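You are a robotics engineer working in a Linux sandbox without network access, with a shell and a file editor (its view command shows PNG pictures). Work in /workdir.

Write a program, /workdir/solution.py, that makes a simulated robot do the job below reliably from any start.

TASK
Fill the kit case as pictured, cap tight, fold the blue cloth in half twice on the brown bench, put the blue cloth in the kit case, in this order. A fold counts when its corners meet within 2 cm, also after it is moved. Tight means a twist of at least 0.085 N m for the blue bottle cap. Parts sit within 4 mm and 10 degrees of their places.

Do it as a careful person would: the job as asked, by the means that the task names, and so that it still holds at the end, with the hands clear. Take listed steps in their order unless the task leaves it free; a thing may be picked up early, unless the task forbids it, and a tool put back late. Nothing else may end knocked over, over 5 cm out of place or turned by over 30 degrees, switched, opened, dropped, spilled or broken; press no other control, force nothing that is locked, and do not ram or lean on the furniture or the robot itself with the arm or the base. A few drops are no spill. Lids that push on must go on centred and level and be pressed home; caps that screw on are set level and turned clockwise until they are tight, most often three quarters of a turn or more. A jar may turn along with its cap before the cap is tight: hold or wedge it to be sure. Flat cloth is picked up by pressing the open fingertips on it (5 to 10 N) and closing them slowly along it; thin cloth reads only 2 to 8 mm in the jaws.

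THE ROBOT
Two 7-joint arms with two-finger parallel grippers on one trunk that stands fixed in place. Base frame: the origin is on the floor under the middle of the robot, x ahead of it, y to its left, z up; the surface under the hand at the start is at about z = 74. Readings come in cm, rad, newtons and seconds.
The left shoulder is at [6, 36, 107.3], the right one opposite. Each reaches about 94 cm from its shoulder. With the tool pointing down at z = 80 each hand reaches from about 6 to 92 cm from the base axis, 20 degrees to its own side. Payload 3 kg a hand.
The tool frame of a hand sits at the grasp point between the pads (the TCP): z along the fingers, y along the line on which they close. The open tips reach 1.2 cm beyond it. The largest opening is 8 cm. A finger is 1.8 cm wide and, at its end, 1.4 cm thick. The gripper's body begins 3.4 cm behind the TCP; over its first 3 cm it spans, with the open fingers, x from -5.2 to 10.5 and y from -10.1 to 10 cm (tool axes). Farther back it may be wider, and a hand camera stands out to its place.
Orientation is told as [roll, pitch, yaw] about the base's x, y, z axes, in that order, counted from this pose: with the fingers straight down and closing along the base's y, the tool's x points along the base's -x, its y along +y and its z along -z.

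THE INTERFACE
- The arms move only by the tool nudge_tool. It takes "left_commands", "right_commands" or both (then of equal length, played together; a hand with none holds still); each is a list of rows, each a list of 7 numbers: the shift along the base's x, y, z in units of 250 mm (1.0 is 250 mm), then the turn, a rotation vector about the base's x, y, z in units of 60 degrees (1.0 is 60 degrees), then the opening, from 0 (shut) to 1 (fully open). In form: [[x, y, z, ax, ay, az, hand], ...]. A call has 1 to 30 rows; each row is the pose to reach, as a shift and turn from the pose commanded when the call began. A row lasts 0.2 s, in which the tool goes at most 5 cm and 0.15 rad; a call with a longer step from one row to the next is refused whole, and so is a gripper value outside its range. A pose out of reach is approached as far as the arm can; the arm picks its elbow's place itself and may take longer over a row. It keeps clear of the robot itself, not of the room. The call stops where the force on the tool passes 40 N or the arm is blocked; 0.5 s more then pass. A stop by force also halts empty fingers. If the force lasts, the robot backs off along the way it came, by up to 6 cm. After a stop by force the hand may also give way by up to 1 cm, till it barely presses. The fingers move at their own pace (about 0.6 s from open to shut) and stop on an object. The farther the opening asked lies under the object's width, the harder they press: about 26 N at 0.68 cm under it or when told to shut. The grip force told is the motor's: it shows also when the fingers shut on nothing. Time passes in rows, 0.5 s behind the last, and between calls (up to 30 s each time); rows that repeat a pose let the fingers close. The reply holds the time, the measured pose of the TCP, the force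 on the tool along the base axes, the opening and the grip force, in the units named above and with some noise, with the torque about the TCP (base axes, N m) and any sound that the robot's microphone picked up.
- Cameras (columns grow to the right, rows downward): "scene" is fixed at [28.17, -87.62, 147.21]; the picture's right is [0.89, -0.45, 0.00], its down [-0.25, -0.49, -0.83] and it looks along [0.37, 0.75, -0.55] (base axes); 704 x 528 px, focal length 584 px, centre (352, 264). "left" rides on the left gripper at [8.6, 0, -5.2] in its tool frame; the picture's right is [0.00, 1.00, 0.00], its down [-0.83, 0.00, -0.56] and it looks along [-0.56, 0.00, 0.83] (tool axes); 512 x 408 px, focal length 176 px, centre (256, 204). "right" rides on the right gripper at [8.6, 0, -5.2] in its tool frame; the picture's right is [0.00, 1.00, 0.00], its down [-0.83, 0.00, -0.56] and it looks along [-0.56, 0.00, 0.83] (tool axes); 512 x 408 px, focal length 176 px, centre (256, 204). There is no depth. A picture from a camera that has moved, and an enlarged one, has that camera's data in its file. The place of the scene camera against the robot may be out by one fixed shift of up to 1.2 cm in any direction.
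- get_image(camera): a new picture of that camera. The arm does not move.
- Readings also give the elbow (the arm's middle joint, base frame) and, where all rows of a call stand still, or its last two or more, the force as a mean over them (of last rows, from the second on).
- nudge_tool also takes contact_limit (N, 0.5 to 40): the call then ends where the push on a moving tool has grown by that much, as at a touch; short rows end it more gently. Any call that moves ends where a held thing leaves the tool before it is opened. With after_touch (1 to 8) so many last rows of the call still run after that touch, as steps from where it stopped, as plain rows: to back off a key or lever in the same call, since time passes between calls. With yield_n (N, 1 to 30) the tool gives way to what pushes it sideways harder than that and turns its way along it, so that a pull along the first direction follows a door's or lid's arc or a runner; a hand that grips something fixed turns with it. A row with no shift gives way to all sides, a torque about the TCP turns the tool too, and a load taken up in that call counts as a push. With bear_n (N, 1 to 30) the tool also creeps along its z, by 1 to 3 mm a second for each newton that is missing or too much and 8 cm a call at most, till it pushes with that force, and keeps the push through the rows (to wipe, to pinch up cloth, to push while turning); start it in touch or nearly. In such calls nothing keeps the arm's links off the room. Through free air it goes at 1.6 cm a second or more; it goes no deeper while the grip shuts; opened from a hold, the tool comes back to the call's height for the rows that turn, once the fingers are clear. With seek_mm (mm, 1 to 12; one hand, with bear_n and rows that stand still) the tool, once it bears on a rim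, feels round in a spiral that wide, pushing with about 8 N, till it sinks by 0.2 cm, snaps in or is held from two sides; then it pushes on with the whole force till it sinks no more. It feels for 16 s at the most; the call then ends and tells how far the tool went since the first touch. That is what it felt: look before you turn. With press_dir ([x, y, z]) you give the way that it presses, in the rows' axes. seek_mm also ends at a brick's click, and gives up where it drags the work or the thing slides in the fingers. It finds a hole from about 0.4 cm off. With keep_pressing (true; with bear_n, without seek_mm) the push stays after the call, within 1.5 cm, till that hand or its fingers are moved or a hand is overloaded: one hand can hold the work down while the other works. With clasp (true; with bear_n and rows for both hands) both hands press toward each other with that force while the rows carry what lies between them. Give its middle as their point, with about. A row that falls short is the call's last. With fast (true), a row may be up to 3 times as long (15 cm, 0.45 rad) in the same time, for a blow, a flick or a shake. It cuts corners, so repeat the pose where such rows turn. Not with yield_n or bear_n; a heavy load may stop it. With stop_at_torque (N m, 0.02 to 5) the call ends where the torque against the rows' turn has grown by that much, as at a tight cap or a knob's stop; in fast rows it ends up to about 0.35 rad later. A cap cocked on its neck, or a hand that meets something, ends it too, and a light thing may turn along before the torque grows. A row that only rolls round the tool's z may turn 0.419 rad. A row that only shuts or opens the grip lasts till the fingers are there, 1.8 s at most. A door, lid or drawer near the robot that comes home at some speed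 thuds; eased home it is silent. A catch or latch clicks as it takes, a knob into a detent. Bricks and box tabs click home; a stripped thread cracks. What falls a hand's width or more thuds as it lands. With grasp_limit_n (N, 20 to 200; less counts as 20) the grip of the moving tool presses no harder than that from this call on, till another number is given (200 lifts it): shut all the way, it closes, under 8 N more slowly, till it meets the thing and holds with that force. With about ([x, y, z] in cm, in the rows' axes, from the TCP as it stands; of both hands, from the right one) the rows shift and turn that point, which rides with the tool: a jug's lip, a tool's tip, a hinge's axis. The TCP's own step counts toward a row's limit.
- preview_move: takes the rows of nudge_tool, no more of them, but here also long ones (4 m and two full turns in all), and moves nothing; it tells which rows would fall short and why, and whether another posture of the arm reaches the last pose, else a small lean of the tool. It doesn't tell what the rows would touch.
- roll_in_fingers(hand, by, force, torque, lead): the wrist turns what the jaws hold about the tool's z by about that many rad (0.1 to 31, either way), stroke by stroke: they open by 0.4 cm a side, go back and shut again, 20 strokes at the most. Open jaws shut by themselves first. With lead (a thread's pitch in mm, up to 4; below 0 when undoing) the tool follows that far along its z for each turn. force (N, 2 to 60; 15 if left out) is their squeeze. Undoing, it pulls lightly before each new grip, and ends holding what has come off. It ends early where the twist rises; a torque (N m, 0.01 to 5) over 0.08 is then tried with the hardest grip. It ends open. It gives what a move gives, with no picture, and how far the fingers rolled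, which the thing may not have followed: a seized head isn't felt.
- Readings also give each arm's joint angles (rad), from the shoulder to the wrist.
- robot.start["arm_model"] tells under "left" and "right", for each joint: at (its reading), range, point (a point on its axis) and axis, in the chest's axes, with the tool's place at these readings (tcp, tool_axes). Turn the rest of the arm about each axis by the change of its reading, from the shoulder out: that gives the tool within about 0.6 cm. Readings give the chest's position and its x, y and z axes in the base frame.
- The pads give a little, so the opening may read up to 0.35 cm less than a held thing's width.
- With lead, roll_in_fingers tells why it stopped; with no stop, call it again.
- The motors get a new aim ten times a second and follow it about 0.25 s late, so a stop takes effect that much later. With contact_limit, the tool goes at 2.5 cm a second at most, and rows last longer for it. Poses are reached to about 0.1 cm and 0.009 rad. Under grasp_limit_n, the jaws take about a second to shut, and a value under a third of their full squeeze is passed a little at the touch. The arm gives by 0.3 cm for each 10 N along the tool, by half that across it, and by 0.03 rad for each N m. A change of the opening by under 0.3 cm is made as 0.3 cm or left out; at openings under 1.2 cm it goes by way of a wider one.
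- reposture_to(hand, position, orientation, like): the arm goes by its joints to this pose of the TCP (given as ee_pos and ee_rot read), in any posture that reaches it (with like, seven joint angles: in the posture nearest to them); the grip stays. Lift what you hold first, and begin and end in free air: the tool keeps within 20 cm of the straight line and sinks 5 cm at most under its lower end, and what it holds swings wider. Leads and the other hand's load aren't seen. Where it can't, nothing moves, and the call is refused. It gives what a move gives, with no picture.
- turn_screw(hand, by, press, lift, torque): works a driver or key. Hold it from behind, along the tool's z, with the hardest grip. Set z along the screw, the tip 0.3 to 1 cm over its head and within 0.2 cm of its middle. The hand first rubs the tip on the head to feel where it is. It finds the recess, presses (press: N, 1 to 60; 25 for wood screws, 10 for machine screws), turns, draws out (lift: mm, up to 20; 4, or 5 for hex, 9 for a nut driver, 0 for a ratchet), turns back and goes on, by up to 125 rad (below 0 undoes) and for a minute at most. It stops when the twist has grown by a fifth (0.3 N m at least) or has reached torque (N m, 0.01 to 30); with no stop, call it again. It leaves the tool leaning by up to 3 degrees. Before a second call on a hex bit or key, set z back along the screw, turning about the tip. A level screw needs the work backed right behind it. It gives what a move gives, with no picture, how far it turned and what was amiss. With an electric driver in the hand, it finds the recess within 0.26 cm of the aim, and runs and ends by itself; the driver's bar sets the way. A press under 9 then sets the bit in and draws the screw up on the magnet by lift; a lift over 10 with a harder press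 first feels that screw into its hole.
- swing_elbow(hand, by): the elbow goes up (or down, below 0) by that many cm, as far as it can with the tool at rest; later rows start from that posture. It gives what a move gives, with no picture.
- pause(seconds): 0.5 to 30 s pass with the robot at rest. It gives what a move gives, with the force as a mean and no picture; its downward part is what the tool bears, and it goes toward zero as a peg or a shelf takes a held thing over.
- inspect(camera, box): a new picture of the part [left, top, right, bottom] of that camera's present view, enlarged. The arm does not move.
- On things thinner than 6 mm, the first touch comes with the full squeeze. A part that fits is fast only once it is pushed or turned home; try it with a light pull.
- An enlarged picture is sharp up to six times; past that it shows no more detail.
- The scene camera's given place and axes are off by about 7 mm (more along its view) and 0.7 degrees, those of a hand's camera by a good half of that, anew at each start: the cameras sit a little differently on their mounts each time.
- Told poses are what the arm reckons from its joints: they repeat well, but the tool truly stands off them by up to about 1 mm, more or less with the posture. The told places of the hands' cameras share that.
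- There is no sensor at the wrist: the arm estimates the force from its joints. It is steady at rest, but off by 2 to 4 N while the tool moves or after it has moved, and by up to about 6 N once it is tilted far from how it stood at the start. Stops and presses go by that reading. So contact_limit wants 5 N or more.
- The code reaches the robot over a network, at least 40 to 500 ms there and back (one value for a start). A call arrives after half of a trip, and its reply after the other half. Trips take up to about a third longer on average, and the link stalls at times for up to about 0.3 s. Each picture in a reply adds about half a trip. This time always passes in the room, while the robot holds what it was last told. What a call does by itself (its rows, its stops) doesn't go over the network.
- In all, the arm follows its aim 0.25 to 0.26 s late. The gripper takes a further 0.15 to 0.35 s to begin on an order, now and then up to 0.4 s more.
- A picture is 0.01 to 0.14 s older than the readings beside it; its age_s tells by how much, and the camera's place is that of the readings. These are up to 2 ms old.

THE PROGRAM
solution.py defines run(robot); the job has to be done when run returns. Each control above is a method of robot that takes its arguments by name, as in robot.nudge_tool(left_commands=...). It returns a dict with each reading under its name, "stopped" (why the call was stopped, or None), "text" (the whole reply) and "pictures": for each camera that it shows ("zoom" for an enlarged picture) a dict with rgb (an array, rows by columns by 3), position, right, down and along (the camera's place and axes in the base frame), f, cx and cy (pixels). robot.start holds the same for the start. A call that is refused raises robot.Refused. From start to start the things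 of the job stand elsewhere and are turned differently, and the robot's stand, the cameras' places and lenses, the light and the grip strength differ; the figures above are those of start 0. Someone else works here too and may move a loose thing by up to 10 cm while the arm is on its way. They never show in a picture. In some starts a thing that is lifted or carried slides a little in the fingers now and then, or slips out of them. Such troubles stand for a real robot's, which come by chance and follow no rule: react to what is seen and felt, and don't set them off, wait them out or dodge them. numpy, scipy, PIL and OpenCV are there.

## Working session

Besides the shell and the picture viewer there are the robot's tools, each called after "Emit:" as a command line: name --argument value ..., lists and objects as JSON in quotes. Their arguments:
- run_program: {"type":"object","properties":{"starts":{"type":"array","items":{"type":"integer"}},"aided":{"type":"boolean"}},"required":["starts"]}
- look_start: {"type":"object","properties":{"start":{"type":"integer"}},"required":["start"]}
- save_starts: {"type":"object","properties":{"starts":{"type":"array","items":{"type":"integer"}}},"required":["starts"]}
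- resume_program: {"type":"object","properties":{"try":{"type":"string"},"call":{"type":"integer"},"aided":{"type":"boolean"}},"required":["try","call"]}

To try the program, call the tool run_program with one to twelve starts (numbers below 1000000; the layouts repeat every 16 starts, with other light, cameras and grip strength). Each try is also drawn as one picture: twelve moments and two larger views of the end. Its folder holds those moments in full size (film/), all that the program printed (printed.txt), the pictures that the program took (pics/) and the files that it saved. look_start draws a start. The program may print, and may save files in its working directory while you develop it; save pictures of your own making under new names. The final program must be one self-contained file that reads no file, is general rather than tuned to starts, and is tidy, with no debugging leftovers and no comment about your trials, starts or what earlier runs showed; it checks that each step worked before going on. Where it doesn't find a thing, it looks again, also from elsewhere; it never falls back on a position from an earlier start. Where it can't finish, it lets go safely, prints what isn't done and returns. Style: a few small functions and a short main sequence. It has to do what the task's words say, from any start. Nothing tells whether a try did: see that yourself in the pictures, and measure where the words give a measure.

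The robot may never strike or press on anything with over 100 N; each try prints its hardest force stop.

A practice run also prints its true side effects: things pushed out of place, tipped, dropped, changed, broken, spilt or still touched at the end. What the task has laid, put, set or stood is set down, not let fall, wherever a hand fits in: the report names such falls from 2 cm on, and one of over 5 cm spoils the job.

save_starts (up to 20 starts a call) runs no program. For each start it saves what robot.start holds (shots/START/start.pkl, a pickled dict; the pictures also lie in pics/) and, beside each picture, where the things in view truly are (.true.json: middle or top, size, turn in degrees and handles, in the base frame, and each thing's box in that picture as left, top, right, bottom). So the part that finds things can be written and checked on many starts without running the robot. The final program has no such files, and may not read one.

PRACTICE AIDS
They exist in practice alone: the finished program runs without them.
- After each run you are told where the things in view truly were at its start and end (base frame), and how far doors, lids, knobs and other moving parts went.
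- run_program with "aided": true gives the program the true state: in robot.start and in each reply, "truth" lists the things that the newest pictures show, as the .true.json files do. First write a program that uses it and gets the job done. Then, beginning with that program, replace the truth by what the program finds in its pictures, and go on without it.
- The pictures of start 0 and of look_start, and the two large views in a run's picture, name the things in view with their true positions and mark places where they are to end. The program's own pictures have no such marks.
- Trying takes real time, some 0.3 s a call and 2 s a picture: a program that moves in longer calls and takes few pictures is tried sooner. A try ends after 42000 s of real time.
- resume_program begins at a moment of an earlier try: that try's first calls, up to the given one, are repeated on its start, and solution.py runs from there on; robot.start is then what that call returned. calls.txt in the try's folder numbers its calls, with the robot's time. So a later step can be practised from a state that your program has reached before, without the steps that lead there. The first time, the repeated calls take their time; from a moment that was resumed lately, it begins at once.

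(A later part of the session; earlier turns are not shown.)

View /workdir/tmp/a.png

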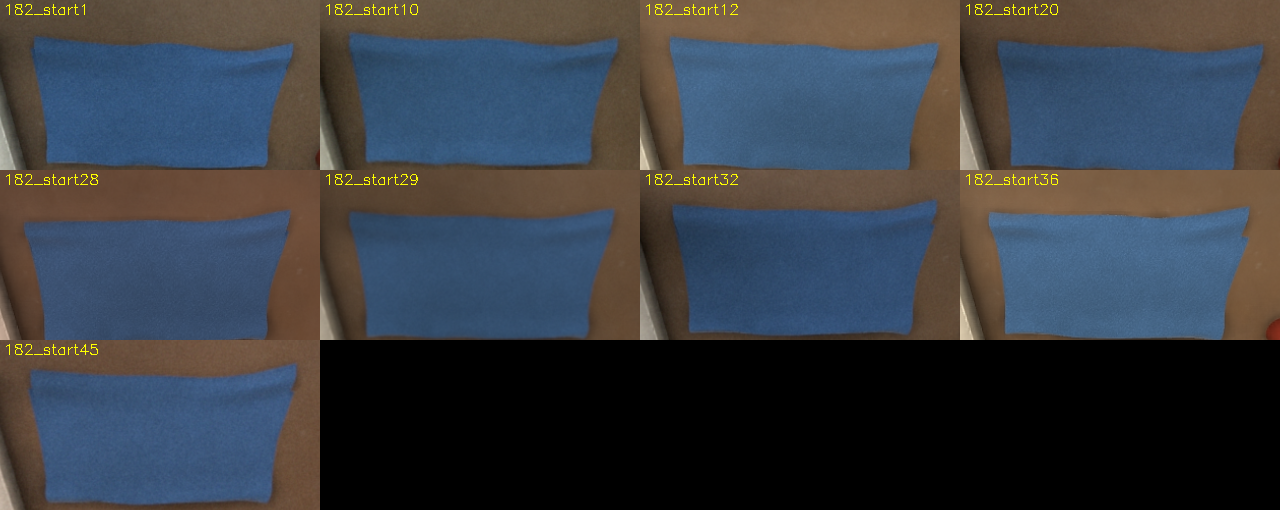

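```bash
cd /workdir; cat src/e_cloth.py; cat dev/v.py; cat dev/b.sh
```

```text
# ---------------------------------------------------------------- the cloth

CLOTH, BUNDLE, COMPARTMENT = 30.3, (15.8, 15.8), 20.7  # sides of the spread cloth, the folded one and its place in the case
# span: the jaws' opening; sweep: how far the outer finger travels; depth: how deep they press;
# height: where the edge lies; thickest: the most that a clean pinch reads.
Pinch = namedtuple("Pinch", "span sweep depth height thickest")
SINGLE, DOUBLE, FOURFOLD = Pinch(4.5, 0, 0.2, 0.1, 0.3), Pinch(5, 5, 0.12, 0.3, 0.7), Pinch(8, 8, 0.35, 0.8, 0.85)

P = dict(skew=-3.4, ahead=2.2, rel=(2.2, 23), more=0.8, s3=5.6, out=1.9, out2=0.6, side=0.2, t3=-0.5, asides=(4, 3.2, 4.6), blind=0, ease=0.06, slant=5)
def HOOK(*a): pass
def STAGE(*a): pass


def area(rim):
    return cv2.contourArea(np.float32(rim[:, :2]))


def cloth_rim(bench, view, height):
    """Points along the cloth's outline in this view, taken to lie at this height over the bench."""
    mask = cv2.morphologyEx(np.uint8(view.masks["blue"] & (view.warm < -0.25)), cv2.MORPH_OPEN, np.ones((3, 3)))
    contours = cv2.findContours(mask, cv2.RETR_EXTERNAL, cv2.CHAIN_APPROX_NONE)[0]
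    rims = [view.point(contour[:, 0] + 0.5, BENCH + height) for contour in contours]
    rims = [rim for rim in rims if area(rim) > 20 and rim[:, 0].mean() > bench.foam.place[0] - 30]
    if not rims:
        raise Slipped("the cloth is not in sight")
    return max(rims, key=area)


def corner(rim, angle):
    """Where the outermost edges meet at the corner that points along way(angle)."""
    depth = rim @ way(angle)
    near = rim[depth > depth.max() - 3]
    return at(sum(way(a) * (near @ way(a)).max() for a in (angle - 45, angle + 45)), BENCH)


def edge(rim, near, inward):
    """Where a finger that comes along this line first meets the cloth."""
    met = rim[abs((rim - near) @ np.cross(Z, inward)) < 1.3]
    if not len(met):
        raise Slipped("the cloth is not where it was")
    return near + inward * ((met - near) @ inward).min()


Patch = namedtuple("Patch", "middle yaw size rim view")


def survey_cloth(bench, near, size, height):
    """Look straight down on the cloth, which should be of about this size; gives the rectangle around it."""
    rig, z = bench.rig, 82 + 0.8 * max(size)
    rig.choose("right")
    for shift in (0 * X, 0 * X, 0 * X, 12 * Y, 10 * X, -12 * Y, 0 * X):
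        rig.travel("right", within_reach("right", at(near + shift + (14 - (z - BENCH) / 2) * X, z)), 0, 8)
        with suppress(Slipped):
            view = rig.look("right")
            rim = cloth_rim(bench, view, height)
            middle, _, angle = cv2.minAreaRect(np.float32(rim[:, :2]))
            yaw, moved, near = (angle + 45) % 90 - 45, gap(middle, near + shift), at(middle, BENCH)
            sides = np.array([np.ptp(rim @ way(yaw + a)) for a in (0, 90)])
            if moved < 2.5 and abs(sides - size).max() < 3.5:
                return Patch(near, yaw, sides, rim, view)
    raise Failed("the cloth does not lie as it should")


def tips(point, height, rotation, opening=0):
    """The waypoint that has the fingertips at this height over the point."""
    return at(point, BENCH + height) - TIP * rotation.apply(Z), rotation, opening


def touch(rig, hand, point, rotation, opening):
    """Set the fingertips down lightly on the cloth that lies at this point; gives the tool's height."""
    rig.move({hand: [(point + height * Z, rotation, opening) for height in (7.5, 6.5)]})
    rig.go(hand, point + 2 * Z, contact_limit=10)
    rig.go(hand, point + 0.7 * Z, step=0.1, contact_limit=5)
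    if rig.pose(hand)[0][2] > point[2] + 2.2 or gap(rig.pose(hand)[0], point) > 0.7:
        raise Slipped("the fingers cannot get at the cloth")
    return rig.pose(hand)[0][2]


def pat(rig, hand, point):
    """Press a kink in the cloth flat."""
    rig.move({hand: [tips(point, height, facing(0), 1.5) for height in (7, 5, 4, 3, 2, 1.5)]})
    rig.go(hand, *tips(point, 0.35, facing(0), 1.5), step=0.2, hold=2, contact_limit=8)


def pinch(rig, hand, outside, inward, rotation, style):
    """Gather the edge between a finger that stands outside it and one that presses on the cloth; gives where they meet."""
    meeting, opening = outside + style.sweep * inward, style.span
    z = touch(rig, hand, outside + style.span / 2 * inward, rotation, style.span)
    STAGE(rig, hand, style, meeting)
    for ease in np.arange(0, 0.2, 0.025):
        closing = [(at(meeting + w * (0.5 - style.sweep / style.span) * inward, z - style.depth + ease), rotation, w)
                   for w in np.linspace(opening, 0, 2 + int(2 * opening))]
        if not rig.move({hand: closing}, hold=3, contact_limit=min(14 + 40 * style.depth, 25)):
            break
        opening = rig.width(hand)
    STAGE(rig, hand, style, meeting)
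    rig.go(hand, at(meeting, z + 0.3), rotation, 0, hold=2)
    STAGE(rig, hand, style, meeting)
    return meeting


def unjam(rig, hand):
    """Let a kink that holds the jaws apart spring up, and shut them a little higher."""
    rig.go(hand, opening=rig.width(hand) + 0.5)
    rig.go(hand, rig.aim[hand][0] + 0.35 * Z)
    rig.go(hand, opening=0)


def unroll(rig, hand, pin, outward, rotation):
    """Let go of a pinched edge and brush it out flat."""
    rig.go(hand, *tips(pin + 2.25 * outward, 1.5, rotation, 4), rows=4, hold=2)
    rig.move({hand: [tips(pin + beyond * outward, height, rotation, 4) for beyond, height in ((4.25, 1.2), (4.25, 4), (0, 11))]}, step=1.2)


def catch(bench, hand, near, aim, inward, rotation, style):
    """Look closely at the cloth and pinch it where aim(rim) says; gives the pinched point."""
    rig = bench.rig
    for _ in range(4):
        rig.travel(hand, within_reach(hand, at(near + 2 * inward, 86)), bearing(rotation.apply(-X)), style.span)
        outside = aim(cloth_rim(bench, rig.look(hand, near, 9), style.height))
        if gap(outside, near) > 3.5:
            raise Slipped("the cloth is not where it was")
        pin = pinch(rig, hand, outside, inward, rotation, style)
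        if style != SINGLE and rig.width(hand) > style.thickest:
            unjam(rig, hand)
        if 0.1 < rig.width(hand) <= style.thickest:
            return pin
        rig.go(hand, *tips(pin - 0.5 * inward, 1.3, pitch(inward, -12) * rotation), rows=4)
        unroll(rig, hand, pin - 0.5 * inward, -inward, rotation)
    raise Slipped("the fingers do not catch the cloth")


def keep_cloth(rig, *hands):
    if min(map(rig.width, hands)) < 0.08:
        raise Slipped("the cloth is not in the fingers")


def find_flat_cloth(bench):
    """Find the spread cloth, and slide it away from the robot while a near corner is out of reach or at the bench's edge."""
    rig, near, front = bench.rig, bench.foam.place + (-8, 30, 0), bench.foam.place[0] - 28.5
    for _ in range(5):
        cloth = survey_cloth(bench, near, (CLOTH, CLOTH), 0.1)
        ends = {hand: corner(cloth.rim, cloth.yaw + 135 * k) for hand, k in SIDE.items()}
        if all(gap(end, shoulder(hand)) > 29 and end[0] > front for hand, end in ends.items()):
            return cloth
        near, point = cloth.middle + 5 * X, cloth.middle + 11 * way(cloth.yaw)
        rig.travel("right", at(point, HOVER), cloth.yaw)
        rig.go("right", at(point + 5 * X, touch(rig, "right", point, facing(cloth.yaw), 8) - 0.1), step=0.5, contact_limit=20)
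    raise Failed("the cloth is out of reach")


def lead(rig, half, points, opening=0, **options):
    """Lead both hands, this far to either side, through (middle, height, yaw, lean) points."""
    rig.move({hand: [tips(middle + k * half * way(yaw + 90), height, pitch(way(yaw), lean) * facing(yaw - 90 * k), opening)
                     for middle, height, yaw, lean in points] for hand, k in SIDE.items()}, **options)
    if not opening:
        keep_cloth(rig, *SIDE)


def lay_edge(rig, half, place, yaw):
    """Draw the held edge toward the robot, down to this place, and let it unroll."""
    def stages(*points):
        return [(place + ahead * way(yaw), height, yaw, lean) for ahead, height, lean in points]

    h, lean = P['rel']
    lead(rig, half, stages((6, h + 2.8, 15), (3, h + 0.6, lean), (0, h, lean)), step=1.5, hold=2)
    lead(rig, half, stages((0, h, lean)), 5, hold=4)
    lead(rig, half, stages((0, 1.7, 10), (-2.75, 1, 0), (-2.75, 5, 0), (-1, 14, 0)), 5, step=1.5)


def lay_lower_half(bench, half, start, yaw):
    """Let the held cloth hang free and lay its lower half down; gives that half's corners, or spreads the cloth out again."""
    rig, drop = bench.rig, CLOTH - 3
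    foot = at((max(bench.foam.place[0] - 22, 30), bench.foam.place[1] + 30.5), BENCH)
    aims = [foot + k * CLOTH / 2 * Y for k in SIDE.values()]

    def stages(*points):
        return [(foot + ahead * X, height, 0, lean) for ahead, height, lean in points]

    lead(rig, half, [(start, 15, yaw, 0), (start, drop + 3, yaw, 0), *stages((-3, drop + 3, 0))], step=2.5, hold=6)
    lead(rig, half, stages((0, drop, 0), (9, drop - 4, 0), (22, drop - 17, 0), (14, 8, 10)), step=2)
    with suppress(Slipped):
        ends = [corner(cloth_rim(bench, rig.look(hand, aim, 9), 0.1), 135 * SIDE[hand]) for hand, aim in zip(SIDE, aims)]
        HOOK(rig, ends, foot, half)
        if gap(*ends) > CLOTH - 0.6 and max(map(gap, ends, aims)) < 3:
            return ends
    lead(rig, half, stages((10, 15, 0), (10, drop + 3, 0), (24, drop + 3, 0)), step=2.5, hold=6)
    lead(rig, half, stages((24, drop + 1, 0), (16, drop - 4, 0), (4, 8, 10)), step=2)
    lay_edge(rig, half, foot - 3 * X, 0)
    raise Slipped("the cloth does not lie flat")


def fold_toward_robot(bench):
    """Lift the cloth by its near corners, lay its lower half down and draw the upper half back over it."""
    rig, cloth = bench.rig, find_flat_cloth(bench)
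    u, v, pins = way(cloth.yaw), way(cloth.yaw + 90), []
    for hand, k in reversed(SIDE.items()):
        def aim(rim):
            return corner(rim, cloth.yaw + 135 * k) - 0.5 * u - 2.5 * k * v
        pins.append(catch(bench, hand, aim(cloth.rim), aim, u, pitch(u, -0.4) * facing(cloth.yaw - 90 * k), SINGLE))
    half = gap(*pins) / 2
    lead(rig, half, [(sum(pins) / 2, 3, cloth.yaw, 0)], step=2.5)
    ends = lay_lower_half(bench, half, sum(pins) / 2 + 8 * u, cloth.yaw)
    yaw = bearing(ends[0] - ends[1]) - 90 + P['skew']
    lay_edge(rig, half, sum(ends) / 2 + P['ahead'] * way(yaw), yaw)
    return sum(ends) / 2 + CLOTH / 4 * way(yaw)


def near_corners(bench, cloth):
    """The two corners toward the robot, left one first, each seen from straight above."""
    ends = []
    for angle in (cloth.yaw + 135, cloth.yaw - 135):
        rough = corner(cloth.rim, angle)
        bench.rig.travel("left", at(rough + LENS[0] * way(cloth.yaw), 86), cloth.yaw, 8)
        ends.append(corner(cloth_rim(bench, bench.rig.look("left", rough - 3 * way(angle), 9), 0.3), angle))
    return ends


def turn_over(rig, pin, hinge, v):
    """Swing the pinched edge up over the hinge, draw it taut along v as it comes down, and let it unroll."""
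    rotation, radius = facing(bearing(v) - 90), gap(pin, hinge) - 0.5
    end = hinge + (radius + P['more']) * v + P['side'] * np.cross(Z, v)

    def stage(point, height, lean):
        return tips(point, height, pitch(v, lean) * rotation)

    rig.move({"left": [stage(hinge - radius * way(angle)[0] * v, 0.45 + radius * way(angle)[1], lean)
                       for angle, lean in ((15, -10), (30, -25), (50, -35), (70, -35), (90, -30))]}, step=1.5)
    keep_cloth(rig, "left")
    rig.move({"left": [stage(end - short * v, height, lean) for short, height, lean in
                       ((9, 9.5, -15), (6.5, 8, 0), (4, 5.5, 10), (2, 3.5, 15), (0.5, 2.5, 15), (0, 1.3, 12))]}, step=1.5)
    unroll(rig, "left", end, v, rotation)


def fold_leftward(bench, middle):
    """Take both layers at the right end and turn them over onto the left end."""
    rig, cloth = bench.rig, survey_cloth(bench, middle, (CLOTH / 2, CLOTH), 0.3)
    rig.choose("left")
    ends = near_corners(bench, cloth)
    v = unit(ends[0] - ends[1])
    u = np.cross(v, Z)
    hinge, near = sum(ends) / 2 + 8 * u, ends[1] + 8 * u
    pin = catch(bench, "left", near, lambda rim: edge(rim, near, v) - P['out2'] * v, v, pitch(v, -1.5) * facing(bearing(u)), DOUBLE)
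    turn_over(rig, pin, hinge, v)
    bundle = survey_cloth(bench, hinge + CLOTH / 4 * v, BUNDLE, 0.5)
    pat(rig, "right", corner(bundle.rim, bundle.yaw + 135) - 2.8 * way(bundle.yaw + 135))
    return bundle.middle


def shortfall(bundle):
    """How far the top layer's loose edge lies short of the layers under it, as told by its shadow."""
    tip, backs = at(corner(bundle.rim, bundle.yaw + 135), bundle.rim[0, 2]), np.arange(3, -0.5, -0.04)
    lines = tip + np.outer(np.arange(1, 2.6, 0.04), way(bundle.yaw))[:, None] - np.outer(backs, way(bundle.yaw + 90))
    shade = cv2.blur(np.log(bundle.view.sample(bundle.view.light, lines)), (3, 9))
    return np.median(((abs(shade[:, 5:] - shade[:, :-5]) > 0.06) * backs[5:]).max(1))


def even_out(bench, home):
    """Spread the fingers on the stowed bundle till its top layer covers the others; gives the bundle."""
    rig, bundle = bench.rig, survey_cloth(bench, home, BUNDLE, 0.9)
    for k, aside in enumerate(P['asides']):
        yaw = bundle.yaw - P['slant']
        u, v = way(yaw), way(yaw + 90)
        if shortfall(bundle) < 0.5 and k >= P['blind']:
            break
        point = edge(bundle.rim, at(bundle.middle - aside * u, FLOOR), v) + 4.2 * v
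        z = touch(rig, "right", point, facing(yaw), 4)
        rig.go("right", at(point + 1.25 * v, z + P['ease']), opening=6.5, rows=8, hold=3)
        bundle = survey_cloth(bench, home, BUNDLE, 0.9)
    return bundle


def stow(bench, middle):
    """Take the bundle at its last crease, trail its loose edges over the rim and lay it on the case's floor."""
    bench.measure_case()
    rig, yaw, bundle = bench.rig, bench.foam.yaw, survey_cloth(bench, middle, BUNDLE, 0.5)
    u, v, taken = way(bundle.yaw), way(bundle.yaw + 90), facing(bundle.yaw)
    near = corner(bundle.rim, bundle.yaw + 135) + P["s3"] * u - CLOTH / 2 * v
    pin = catch(bench, "right", near, lambda rim: edge(rim, near, v) - P['out'] * v, v, pitch(v, P["t3"]) * taken, FOURFOLD)
    home, trail = bench.foam.place - 13.35 * way(yaw), way(yaw + 90)
    end = home + spin(Z, yaw - bundle.yaw).apply(pin - bundle.middle) - 2.2 * trail

    def over(behind, height, lean, opening=0):
        return tips(end + behind * trail, height, pitch(trail, lean) * facing(yaw), opening)

    rig.move({"right": [tips(pin, 3, taken), tips(pin + 2.5 * v, 11.5, taken), over(16.5, 11.5, 0)]}, step=1.5)
    keep_cloth(rig, "right")
    rig.move({"right": [over(12.5, 6, 0), over(5, 5, 0), over(1, 3, 12), over(0, 2.4, 12)]}, step=1.2)
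    rig.go("right", *over(-3, 2.4, 12, 7), rows=4, hold=2)
    rig.go("right", *over(-3, 12, 0, 7), step=1.5)
    if box_gap(even_out(bench, home).rim, home, yaw, *[COMPARTMENT / 2] * 3).max() > 1:
        raise Failed("the cloth hangs over the case's rim")

VS = [dict(rel=r) for r in ((2.2, 23), (2.2, 30), (3, 30))]
def run(robot):
    rig = Rig(robot); bench = look_around(rig)
    v = VS[VAR % len(VS)]; P.update(v); print('variant', VAR % len(VS))
    try: attempt(stow, bench, attempt(fold_leftward, bench, attempt(fold_toward_robot, bench)))
    except Failed as e: return print('FAILED', e)
cd /workdir/src; cat a_head.py b_see.py c_rig.py d_kit.py e_cloth.py z_main.py ../dev/dbg.py ../dev/dbc.py $(for f in "$@"; do echo ../dev/$f.py; done) > ../solution.py; python3 -m py_compile ../solution.py
```

```bash
cd /workdir; cat src/a_head.py src/c_rig.py src/z_main.py; wc src/*
```

```text
"""Fill the care kit case, fold the blue cloth twice and lay it in the case.

Lengths are in cm and angles in degrees, in the base frame, unless a name says otherwise.
"""
from collections import namedtuple
from contextlib import suppress
from itertools import product

import cv2
import numpy as np
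from scipy.optimize import least_squares
from scipy.spatial.distance import cdist
from scipy.spatial.transform import Rotation

X, Y, Z = np.eye(3)
SIDE = {"left": 1, "right": -1}
BENCH, FLOOR, RIM = 74.0, 74.4, 77.0  # heights of the bench top and of the case's floor and rim
TIP = 1.2                             # fingertips beyond the tool point
HOVER = 89.0                          # tool height for close looks and for travel


class Failed(Exception):
    """A step could not be done."""


class Slipped(Failed):
    """A step went wrong in a way that a new attempt can mend."""


# ---------------------------------------------------------------- geometry

def unit(v):
    return v / np.linalg.norm(v)


def at(p, z):
    return np.array([p[0], p[1], z], float)


def gap(p, q):
    return np.hypot(p[0] - q[0], p[1] - q[1])


def way(angle):
    return np.array([np.cos(np.radians(angle)), np.sin(np.radians(angle)), 0.0])


def bearing(v):
    return np.degrees(np.arctan2(v[1], v[0]))


def spin(axis, angle):
    return Rotation.from_rotvec(np.radians(angle) * axis)


def facing(yaw):
    """Fingers straight down, the camera looking along way(yaw), the jaws closing across it."""
    return spin(Z, yaw) * spin(Y, 180)


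def pitch(direction, angle):
    """The turn that tips what is upright toward this direction."""
    return spin(np.cross(Z, direction), angle)


def shoulder(hand):
    return np.array([6.0, 36.0 * SIDE[hand], 0.0])


def azimuth(hand, p):
    return bearing(p - shoulder(hand))


def within_reach(hand, p):
    """The nearest point that is neither too near the shoulder nor too far from it."""
    away = at(p, 0) - shoulder(hand)
    return at(shoulder(hand) + unit(away) * np.clip(np.linalg.norm(away), 32, 82), p[2])


def lathe(*rings):
    """Points on a round body, given as (height, radius) pairs."""
    return np.array([z * Z + r * way(a) for z, r in rings for a in range(0, 360, 10)])


def block(dx, dy, low, high):
    return np.array([(x, y, z) for x in (-dx, dx) for y in (-dy, dy) for z in (low, high)])


# grip: height of the tool point over the foot; shape: the piece of the thing that has the colour.
Thing = namedtuple("Thing", "width height grip colour shape")
THINGS = {
    "bottle": Thing(3.4, 7.2, 4.4, "white", lathe((4.65, 1.78), (5.05, 1.75), (7.25, 0.92))),
    "cap": Thing(2.45, 1.6, 1.45, "navy", lathe((0.0, 1.21), (1.55, 1.26))),
    "pot": Thing(3.9, 4.3, 4.05, "red", lathe((0.1, 1.99), (3.7, 2.0), (4.3, 1.8))),
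    "lid": Thing(4.0, 1.0, 1.4, "white", lathe((0.15, 2.06), (1.02, 2.07))),
    "brush": Thing(1.25, 9.4, 6.5, "black", lathe((7.05, 0.59), (8.7, 0.74), (9.25, 0.58))),
    "foam": Thing(6.0, 2.8, None, "slate", block(2.95, 10.28, 0.4, 2.8)),
}
# Colours along the axis, as (colour, heights), that tell which way a fallen part points.
TAILS = {"bottle": (("white", (0.4, 0.8)), ("blue", (1.8, 2.5, 3.2, 3.9))),
         "brush": (("orange", (0.6, 1.5, 2.5, 3.5, 4.5, 5.2)),)}
# Half circles that show from the side: (height, radius, 0 for the near half or 180 for the far one, colour within).
EDGES = {"bottle": ((0.1, 1.7, 0, "white"), (1.77, 1.72, 0, "blue"), (4.55, 1.72, 0, "white")),
         "cap": ((0.03, 1.22, 0, "navy"), (1.62, 1.22, 180, "navy")),
         "pot": ((0.05, 1.95, 0, "red"), (3.55, 1.95, 0, "red"), (4.37, 1.7, 0, "red"), (4.33, 1.75, 180, "red")),
         "lid": ((0.0, 2.0, 0, "white"), (1.03, 2.0, 180, "white")),
         "brush": ((0.0, 0.5, 0, "orange"), (6.0, 0.57, 0, "black"), (7.2, 0.6, 0, "black"), (9.4, 0.55, 180, "black"))}


# ---------------------------------------------------------------- the robot

LENS, LENS_AXES = (8.6, 0, -5.2), np.array([(0, 1, 0), (-0.83, 0, -0.56), (-0.56, 0, 0.83)])  # hand camera, in tool axes


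class Rig:
    """Moves the hands to poses in the base frame and takes pictures with their cameras."""

    def __init__(self, robot):
        self.robot, self.state = robot, robot.start
        self.aim = {hand: (*self.pose(hand), 8.0) for hand in SIDE}
        self.sounds = ""
        self.mount = {hand: np.zeros(6) for hand in SIDE}
        self.grey = {hand: neutral(robot.start["pictures"][hand]["rgb"]) for hand in SIDE}

    def pose(self, hand):
        turn = Rotation.from_euler("xyz", self.state[hand + "_ee_rot"]) * facing(0)
        return np.array(self.state[hand + "_ee_pos"]), turn

    def yaw(self, hand):
        """The hand's yaw, within the turn that its wrist has."""
        least = azimuth(hand, self.aim[hand][0]) - 135
        return least + (bearing(self.aim[hand][1].apply(Y)) - 90 - least) % 360

    def width(self, hand):
        return self.state[hand + "_width"]

    def sync(self, hand):
        """Take the measured pose as the commanded one; true while the hand presses on nothing."""
        self.aim[hand] = (*self.pose(hand), self.aim[hand][2])

    def move(self, paths, step=4.5, turn=0.14, rows=1, hold=0, **options):
        """Lead each hand through its (position, rotation, opening) points; None keeps a value. Tells of a stop."""
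        tracks = {hand: [self.aim[hand]] for hand in paths}
        for points in zip(*paths.values()):
            legs = [(t[-1], [a if b is None else b for a, b in zip(t[-1], point)])
                    for t, point in zip(tracks.values(), points)]
            count = int(np.ceil(max(max(rows, np.linalg.norm(b[0] - a[0]) / step, (b[1] * a[1].inv()).magnitude() / turn)
                                    for a, b in legs)))
            for track, (a, b) in zip(tracks.values(), legs):
                swing = (b[1] * a[1].inv()).as_rotvec()
                track += [(a[0] + k * (b[0] - a[0]), Rotation.from_rotvec(k * swing) * a[1], a[2] + k * (b[2] - a[2]))
                          for k in np.arange(1, count + 1) / count]
        tracks = {hand: track[1:] + track[-1:] * hold for hand, track in tracks.items()}
        for first in range(0, max(map(len, tracks.values())), 30):
            stopped = self.play({hand: track[first:first + 30] for hand, track in tracks.items()}, options)
            if stopped:
                return stopped
        return ""

    def play(self, tracks, options):
        commands = {}
        for hand, track in tracks.items():
            origin, turned, _ = self.aim[hand]
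            commands[hand + "_commands"] = [
                np.r_[(p - origin) / 25, (r * turned.inv()).as_rotvec() * 3 / np.pi, np.clip(o / 8, 0, 1)].tolist()
                for p, r, o in track]
            self.aim[hand] = track[-1]
        self.state = self.robot.nudge_tool(**commands, **options)
        self.sounds += "".join(line for line in self.state["text"].splitlines() if line.startswith("heard"))
        short = "out of reach" in self.state["text"] and any(np.linalg.norm(self.pose(h)[0] - self.aim[h][0]) > 0.7 for h in tracks)
        if self.state["stopped"] or "out of reach" in self.state["text"]:
            for hand in tracks:
                self.sync(hand)
        return self.state["stopped"] or ("out of reach" if short else "")

    def go(self, hand, position=None, rotation=None, opening=None, **options):
        return self.move({hand: [(position, rotation, opening)]}, **options)

    def travel(self, hand, position, yaw, opening=None):
        """Through free air: up first, then across, then down."""
        self.sync(hand)
        start = self.aim[hand][0]
        high = max(start[2], position[2])
        self.move({hand: [(at(start, max(start[2], min(high, HOVER))), None, None),
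                          (within_reach(hand, at((start + position) / 2, high)), facing((self.yaw(hand) + yaw) / 2), None),
                          (at(position, max(position[2], min(high, HOVER + 4))), facing(yaw), opening),
                          (position, None, None)]}, step=3.5)

    def settle(self, hand, position, rotation):
        """Take out what the last move left of the way to this pose."""
        for _ in range(4):
            self.sync(hand)
            error = self.aim[hand][0] - position + 4 * (self.aim[hand][1].apply(Z) - rotation.apply(Z))
            if np.linalg.norm(error) < 0.035 or self.go(hand, position, rotation, step=1):
                break

    def withdraw(self):
        """Open the fingers a little and lift both hands clear."""
        for hand in SIDE:
            self.sync(hand)
            position = self.aim[hand][0]
            if position[2] < HOVER:
                self.go(hand, opening=min(8, self.width(hand) + 1.5))
                self.go(hand, at(position, HOVER), step=2)

    def wandered(self, hand):
        return abs(self.state[hand + "_joint angles"][2]) > 0.5

    def choose(self, hand):
        """Leave the bench to this hand."""
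        for each in SIDE:
            if each != hand or self.wandered(each):
                self.park(each)

    def park(self, hand):
        """Take the hand out of the other's way, and bring its elbow back up if it has wandered."""
        rest = at(shoulder(hand) + 38 * X + 23 * SIDE[hand] * Y, 100)
        if gap(rest, self.aim[hand][0]) > 1:
            self.travel(hand, rest, 0, 8)
        if self.wandered(hand):
            turn = np.radians(azimuth(hand, rest))
            with suppress(self.robot.Refused):
                self.state = self.robot.reposture_to(hand=hand, position=rest.tolist(), orientation=[0, 0, 0],
                                                     like=[turn, -0.2, 0, 2.5, 0, 0.85, turn])
            self.sync(hand)

    def look(self, hand, target=None, half=7.0):
        """An enlarged picture: around the target, or else of all that lies short of the fingers."""
        box = [96, 0, 416, 255]
        if target is not None:
            position, rotation = self.pose(hand)
            ray = LENS_AXES @ (rotation.inv().apply(target - position) - LENS) - self.mount[hand][:3]
            u, v, w = self.robot.start["pictures"][hand]["f"] * at(ray, half) / max(ray[2], 5)
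            w = np.clip(w, 43, 255)
            u, v = np.clip(256 + u, w, 512 - w), np.clip(204 + v, 0.797 * w, 408 - 0.797 * w)
            box = [int(u - w), int(v - 0.797 * w), int(u + w), int(v + 0.797 * w)]
        return View(self.robot.inspect(camera=hand, box=box)["pictures"]["zoom"], self.grey[hand], self.mount[hand])

    def calibrate(self, hand, name, place, stations):
        """Find how the hand's camera really sits by looking at one thing from stations (yaw, ahead, height)."""
        seen = []
        for yaw, ahead, z in stations:
            yaw = max(yaw, azimuth(hand, place) - 100)
            self.travel(hand, within_reach(hand, at(place + ahead * way(yaw), z)), yaw, 8)
            seen.append(spot(self.look(hand, None if name == "foam" else place + 2 * Z), name, place))
        seen = [s for s in seen if s and not s.lying]
        mount, misfit = solve_mount(name, seen) if len(seen) > 2 else (None, np.inf)
        if misfit < 0.15:
            self.mount[hand] = mount
        return misfit < 0.15 and len(seen) > 3


def attempt(step, bench, *arguments):
    """Do a step with the cloth; after a slip, look again and start it over."""
    for _ in range(4):
        try:
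            return step(bench, *arguments)
        except Slipped as trouble:
            print(f"Trying again: {trouble}.")
            bench.rig.withdraw()
    raise Failed("the cloth keeps slipping away")


def run(robot):
    rig = Rig(robot)
    undone = ["filling the case", "the first fold", "the second fold", "putting the cloth in the case"]
    try:
        bench = look_around(rig)
        fill_case(bench)
        undone.pop(0)
        middle = attempt(fold_toward_robot, bench)
        undone.pop(0)
        middle = attempt(fold_leftward, bench, middle)
        undone.pop(0)
        attempt(stow, bench, middle)
        print("The job is done.")
    except (Failed, robot.Refused) as reason:
        print(f"Stopped, as {reason}. Not done: {', '.join(undone)}.")
    rig.withdraw()
  107   542  3853 src/a_head.py
  222  1609 12206 src/b_see.py
  143   861  7402 src/c_rig.py
  450  2982 22940 src/d_kit.py
  294  2123 15025 src/e_cloth.py
   29   100   953 src/z_main.py
 1245  8217 62379 total
```

```bash
cd /workdir; cat dev/c2.sh; cat dev/u.py; cat dev/full.py; sh dev/c2.sh 182
```

```text
cd /workdir; date; python3 dev/d2.py $1 | while read v s rest; do echo "$v $s $(grep F1 runs/$1_start$s/log.txt | cut -d' ' -f3-5,7-9) $rest [$(grep DD runs/$1_start$s/log.txt | cut -d' ' -f3- | tr '\n' ' ')]"; done | sed 's/\b0\././g; s/wt/t/'; grep -E "FAIL|STOP|Trying" runs/$1_*/log.txt | sed 's/runs.[0-9]*_start//; s/.log.txt:[0-9]*//; s/  */ /g' | cut -c1-110; grep -c LAY runs/$1_*/log.txt | grep -v ':1'; for d in runs/$1_*; do sed '/LAY/q' $d/log.txt | grep '  shut' | sed 's/.*=0//' | tr -d '\n'; printf ' '; done

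def HOOK(rig, ends, foot, half):
    c = OC(); HELD['c'] = c; mm = lambda a: ' '.join('%d' % round(10 * x) for x in a)
    print('LAY', mm(ends[0][:2] - foot[:2] - (0, 15.15)), mm(ends[1][:2] - foot[:2] + (0, 15.15))); HELD['s'] = 'half %.1f laid %s | %s seen %s | %s held %s | %s' % (half, mm((c[3] - foot)[:3] - (0, 15, 0)), mm((c[2] - foot)[:3] + (0, 15, 0)), mm((ends[0] - c[3])[:2]), mm((ends[1] - c[2])[:2]), mm(c[0] - rig.pose('left')[0]), mm(c[1] - rig.pose('right')[0]))
def _f1(r, b, near, size, h):
    if h == 0.3:
        c = OC(); mm = lambda a: ' '.join('%d' % round(10 * x) for x in a)
        print('F1 L', mm(c[0] - c[3]), 'R', mm(c[1] - c[2]), 'size %.1f' % r.size[0], 'drag', mm((c - HELD['c'])[[3, 2], 0]), HELD['s'])
wrap(None, 'survey_cloth', _f1)

def STAGE(rig, hand, style, pin):
    if style.span == 8:
        HELD.setdefault('d', [])
        if len(HELD['d']) == 1: return HELD['d'].append('>')
        rig.look(hand, pin + 4 * Y, 10); c = OC()[[3, 0, 1, 2]]; d = (c - pin) @ unit(at(rig.pose(hand)[1].apply(Y), 0))
        HELD['d'].append(' '.join('%d' % round(10 * x) for x in (d if style.span == 8 else abs(d[[0, 2, 3]]))))
        if len(HELD['d']) == 3: print('DD', ''.join(HELD.pop('d'))); style.span == 8 and S2('pinched')
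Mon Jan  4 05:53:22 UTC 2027
0 1 L -14 -2 R -12 7 B -18 -14 -4|0 -3 -9 =1.9 C -17 -8 5|-3 -3 -12 =2.4 t1.3/.10=.38 t0.4/.22=.53 s0.2 [93 93 90 85>102 102 100 91 ]
0 10 L -13 -2 R -11 5 B -18 -13 -1|2 0 -6 =2.0 C -17 -9 8|-3 -3 -13 =2.8 t1.5/.13=.34 t0.5/.26=.5 s0.2 [92 95 93 86>100 103 102 92 ]
0 12 L -18 -2 R -8 3 B -21 -20 -14|0 1 -9 =2.2 C -16 -11 -8|-1 -2 -18 =2.1 t1.4/.11=.34 t0.8/.24=.38 s1.6 .6 .6 > -15 -10 -2|0 0 -5 =1.6 > -15 -10 -2|-1 -1 -5 =1.6 > -15 -10 -1|-1 -1 -4 =1.6 [91 91 92 82>99 100 101 86 ]
1 20 L -21 -5 R -7 2 B -23 -25 -18|-2 3 -7 =2.7 C -15 -10 -9|-3 -2 -19 =2.3 t1.3/.09=.57 t0.8/.25=.52 s1.7 .8 .8 > -15 -9 -5|-2 2 -5 =1.5 > -15 -9 -5|-2 1 -5 =1.5 > -15 -9 -3|-2 1 -3 =1.5 [87 86 91 82>98 96 101 86 ]
1 28 L -21 -4 R -7 2 B -23 -28 -18|-2 -7 -11 =3.1 C -19 -15 -2|-2 -4 -15 =2.2 t1.5/.15=.46 t0.8/.18=.46 s0.2 [93 93 89 84>104 103 101 90 ]
1 29 L -21 -2 R -10 2 B -22 -25 -14|0 1 -4 =2.7 C -18 -11 1|0 -1 -13 =2.3 t1.3/.16=.37 t0.6/.27=.37 s0.2 [89 90 91 86>98 98 101 85 ]
2 32 L -25 -5 R -13 4 B -28 -26 -13|-2 -3 -12 =2.9 C -23 -16 -7|-3 -4 -19 =2.4 t1.1/.15=.46 t0.6/.24=.61 s1.7 1.4 1.7 > -24 -17 -11|-3 -4 -18 =2.4 > -24 -18 -15|-2 -4 -21 =2.8 > -23 -17 -14|0 -2 -18 =2.5 [93 92 91 82>103 103 102 86 ]
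2 36 L -32 -8 R -7 -1 B -34 -36 -25|-5 2 -8 =3.7 C -30 -28 -18|-8 3 -9 =3.1 t1.4/.14=.38 t0.5/.28=.61 s1.4 1.0 .9 > -30 -27 -18|-5 7 -3 =3.0 > -30 -26 -17|-4 7 0 =3.0 > -30 -26 -16|-4 7 1 =3.0 [88 86 93 82>95 93 101 88 ]
2 45 L -27 -5 R -18 8 B -29 -26 -9|-1 -5 -8 =3.0 C -25 -18 -6|-2 -4 -18 =2.5 t1.2/.09=.58 t0.8/.19=.67 s1.7 1.3 1.2 > -25 -18 -9|-2 -3 -14 =2.5 > -24 -18 -9|-2 -3 -12 =2.4 > -25 -18 -9|-1 -3 -12 =2.5 [94 95 90 86>103 104 100 86 ]
.23.23 .21.22 .23.23 .21.23 .22.22 .22.22 .23.23 .2.23 .26.22 
```

```bash
cd /workdir; sed -i 's/^P = dict(.*/P = dict(skew=-4.4, ahead=3.75, rel=(2.2, 23), more=0.9, s3=5.6, out=1.7, out2=0.6, side=0.2, t3=-0.5, asides=(4, 3.2, 4.6), blind=0, ease=0.06, slant=5)/; s/np.arange(1, 2.6, 0.04)/np.arange(1.6, 3.2, 0.04)/' src/e_cloth.py; sed -i 's/^VS = .*/VS = [{}]/' dev/v.py; sh dev/b.sh u v full; grep -n "^P = \|^VS\|1.6, 3.2" solution.py
```

```text
933:P = dict(skew=-4.4, ahead=3.75, rel=(2.2, 23), more=0.9, s3=5.6, out=1.7, out2=0.6, side=0.2, t3=-0.5, asides=(4, 3.2, 4.6), blind=0, ease=0.06, slant=5)
1177:    lines = tip + np.outer(np.arange(1.6, 3.2, 0.04), way(bundle.yaw))[:, None] - np.outer(backs, way(bundle.yaw + 90))
1325:VS = [{}]
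```

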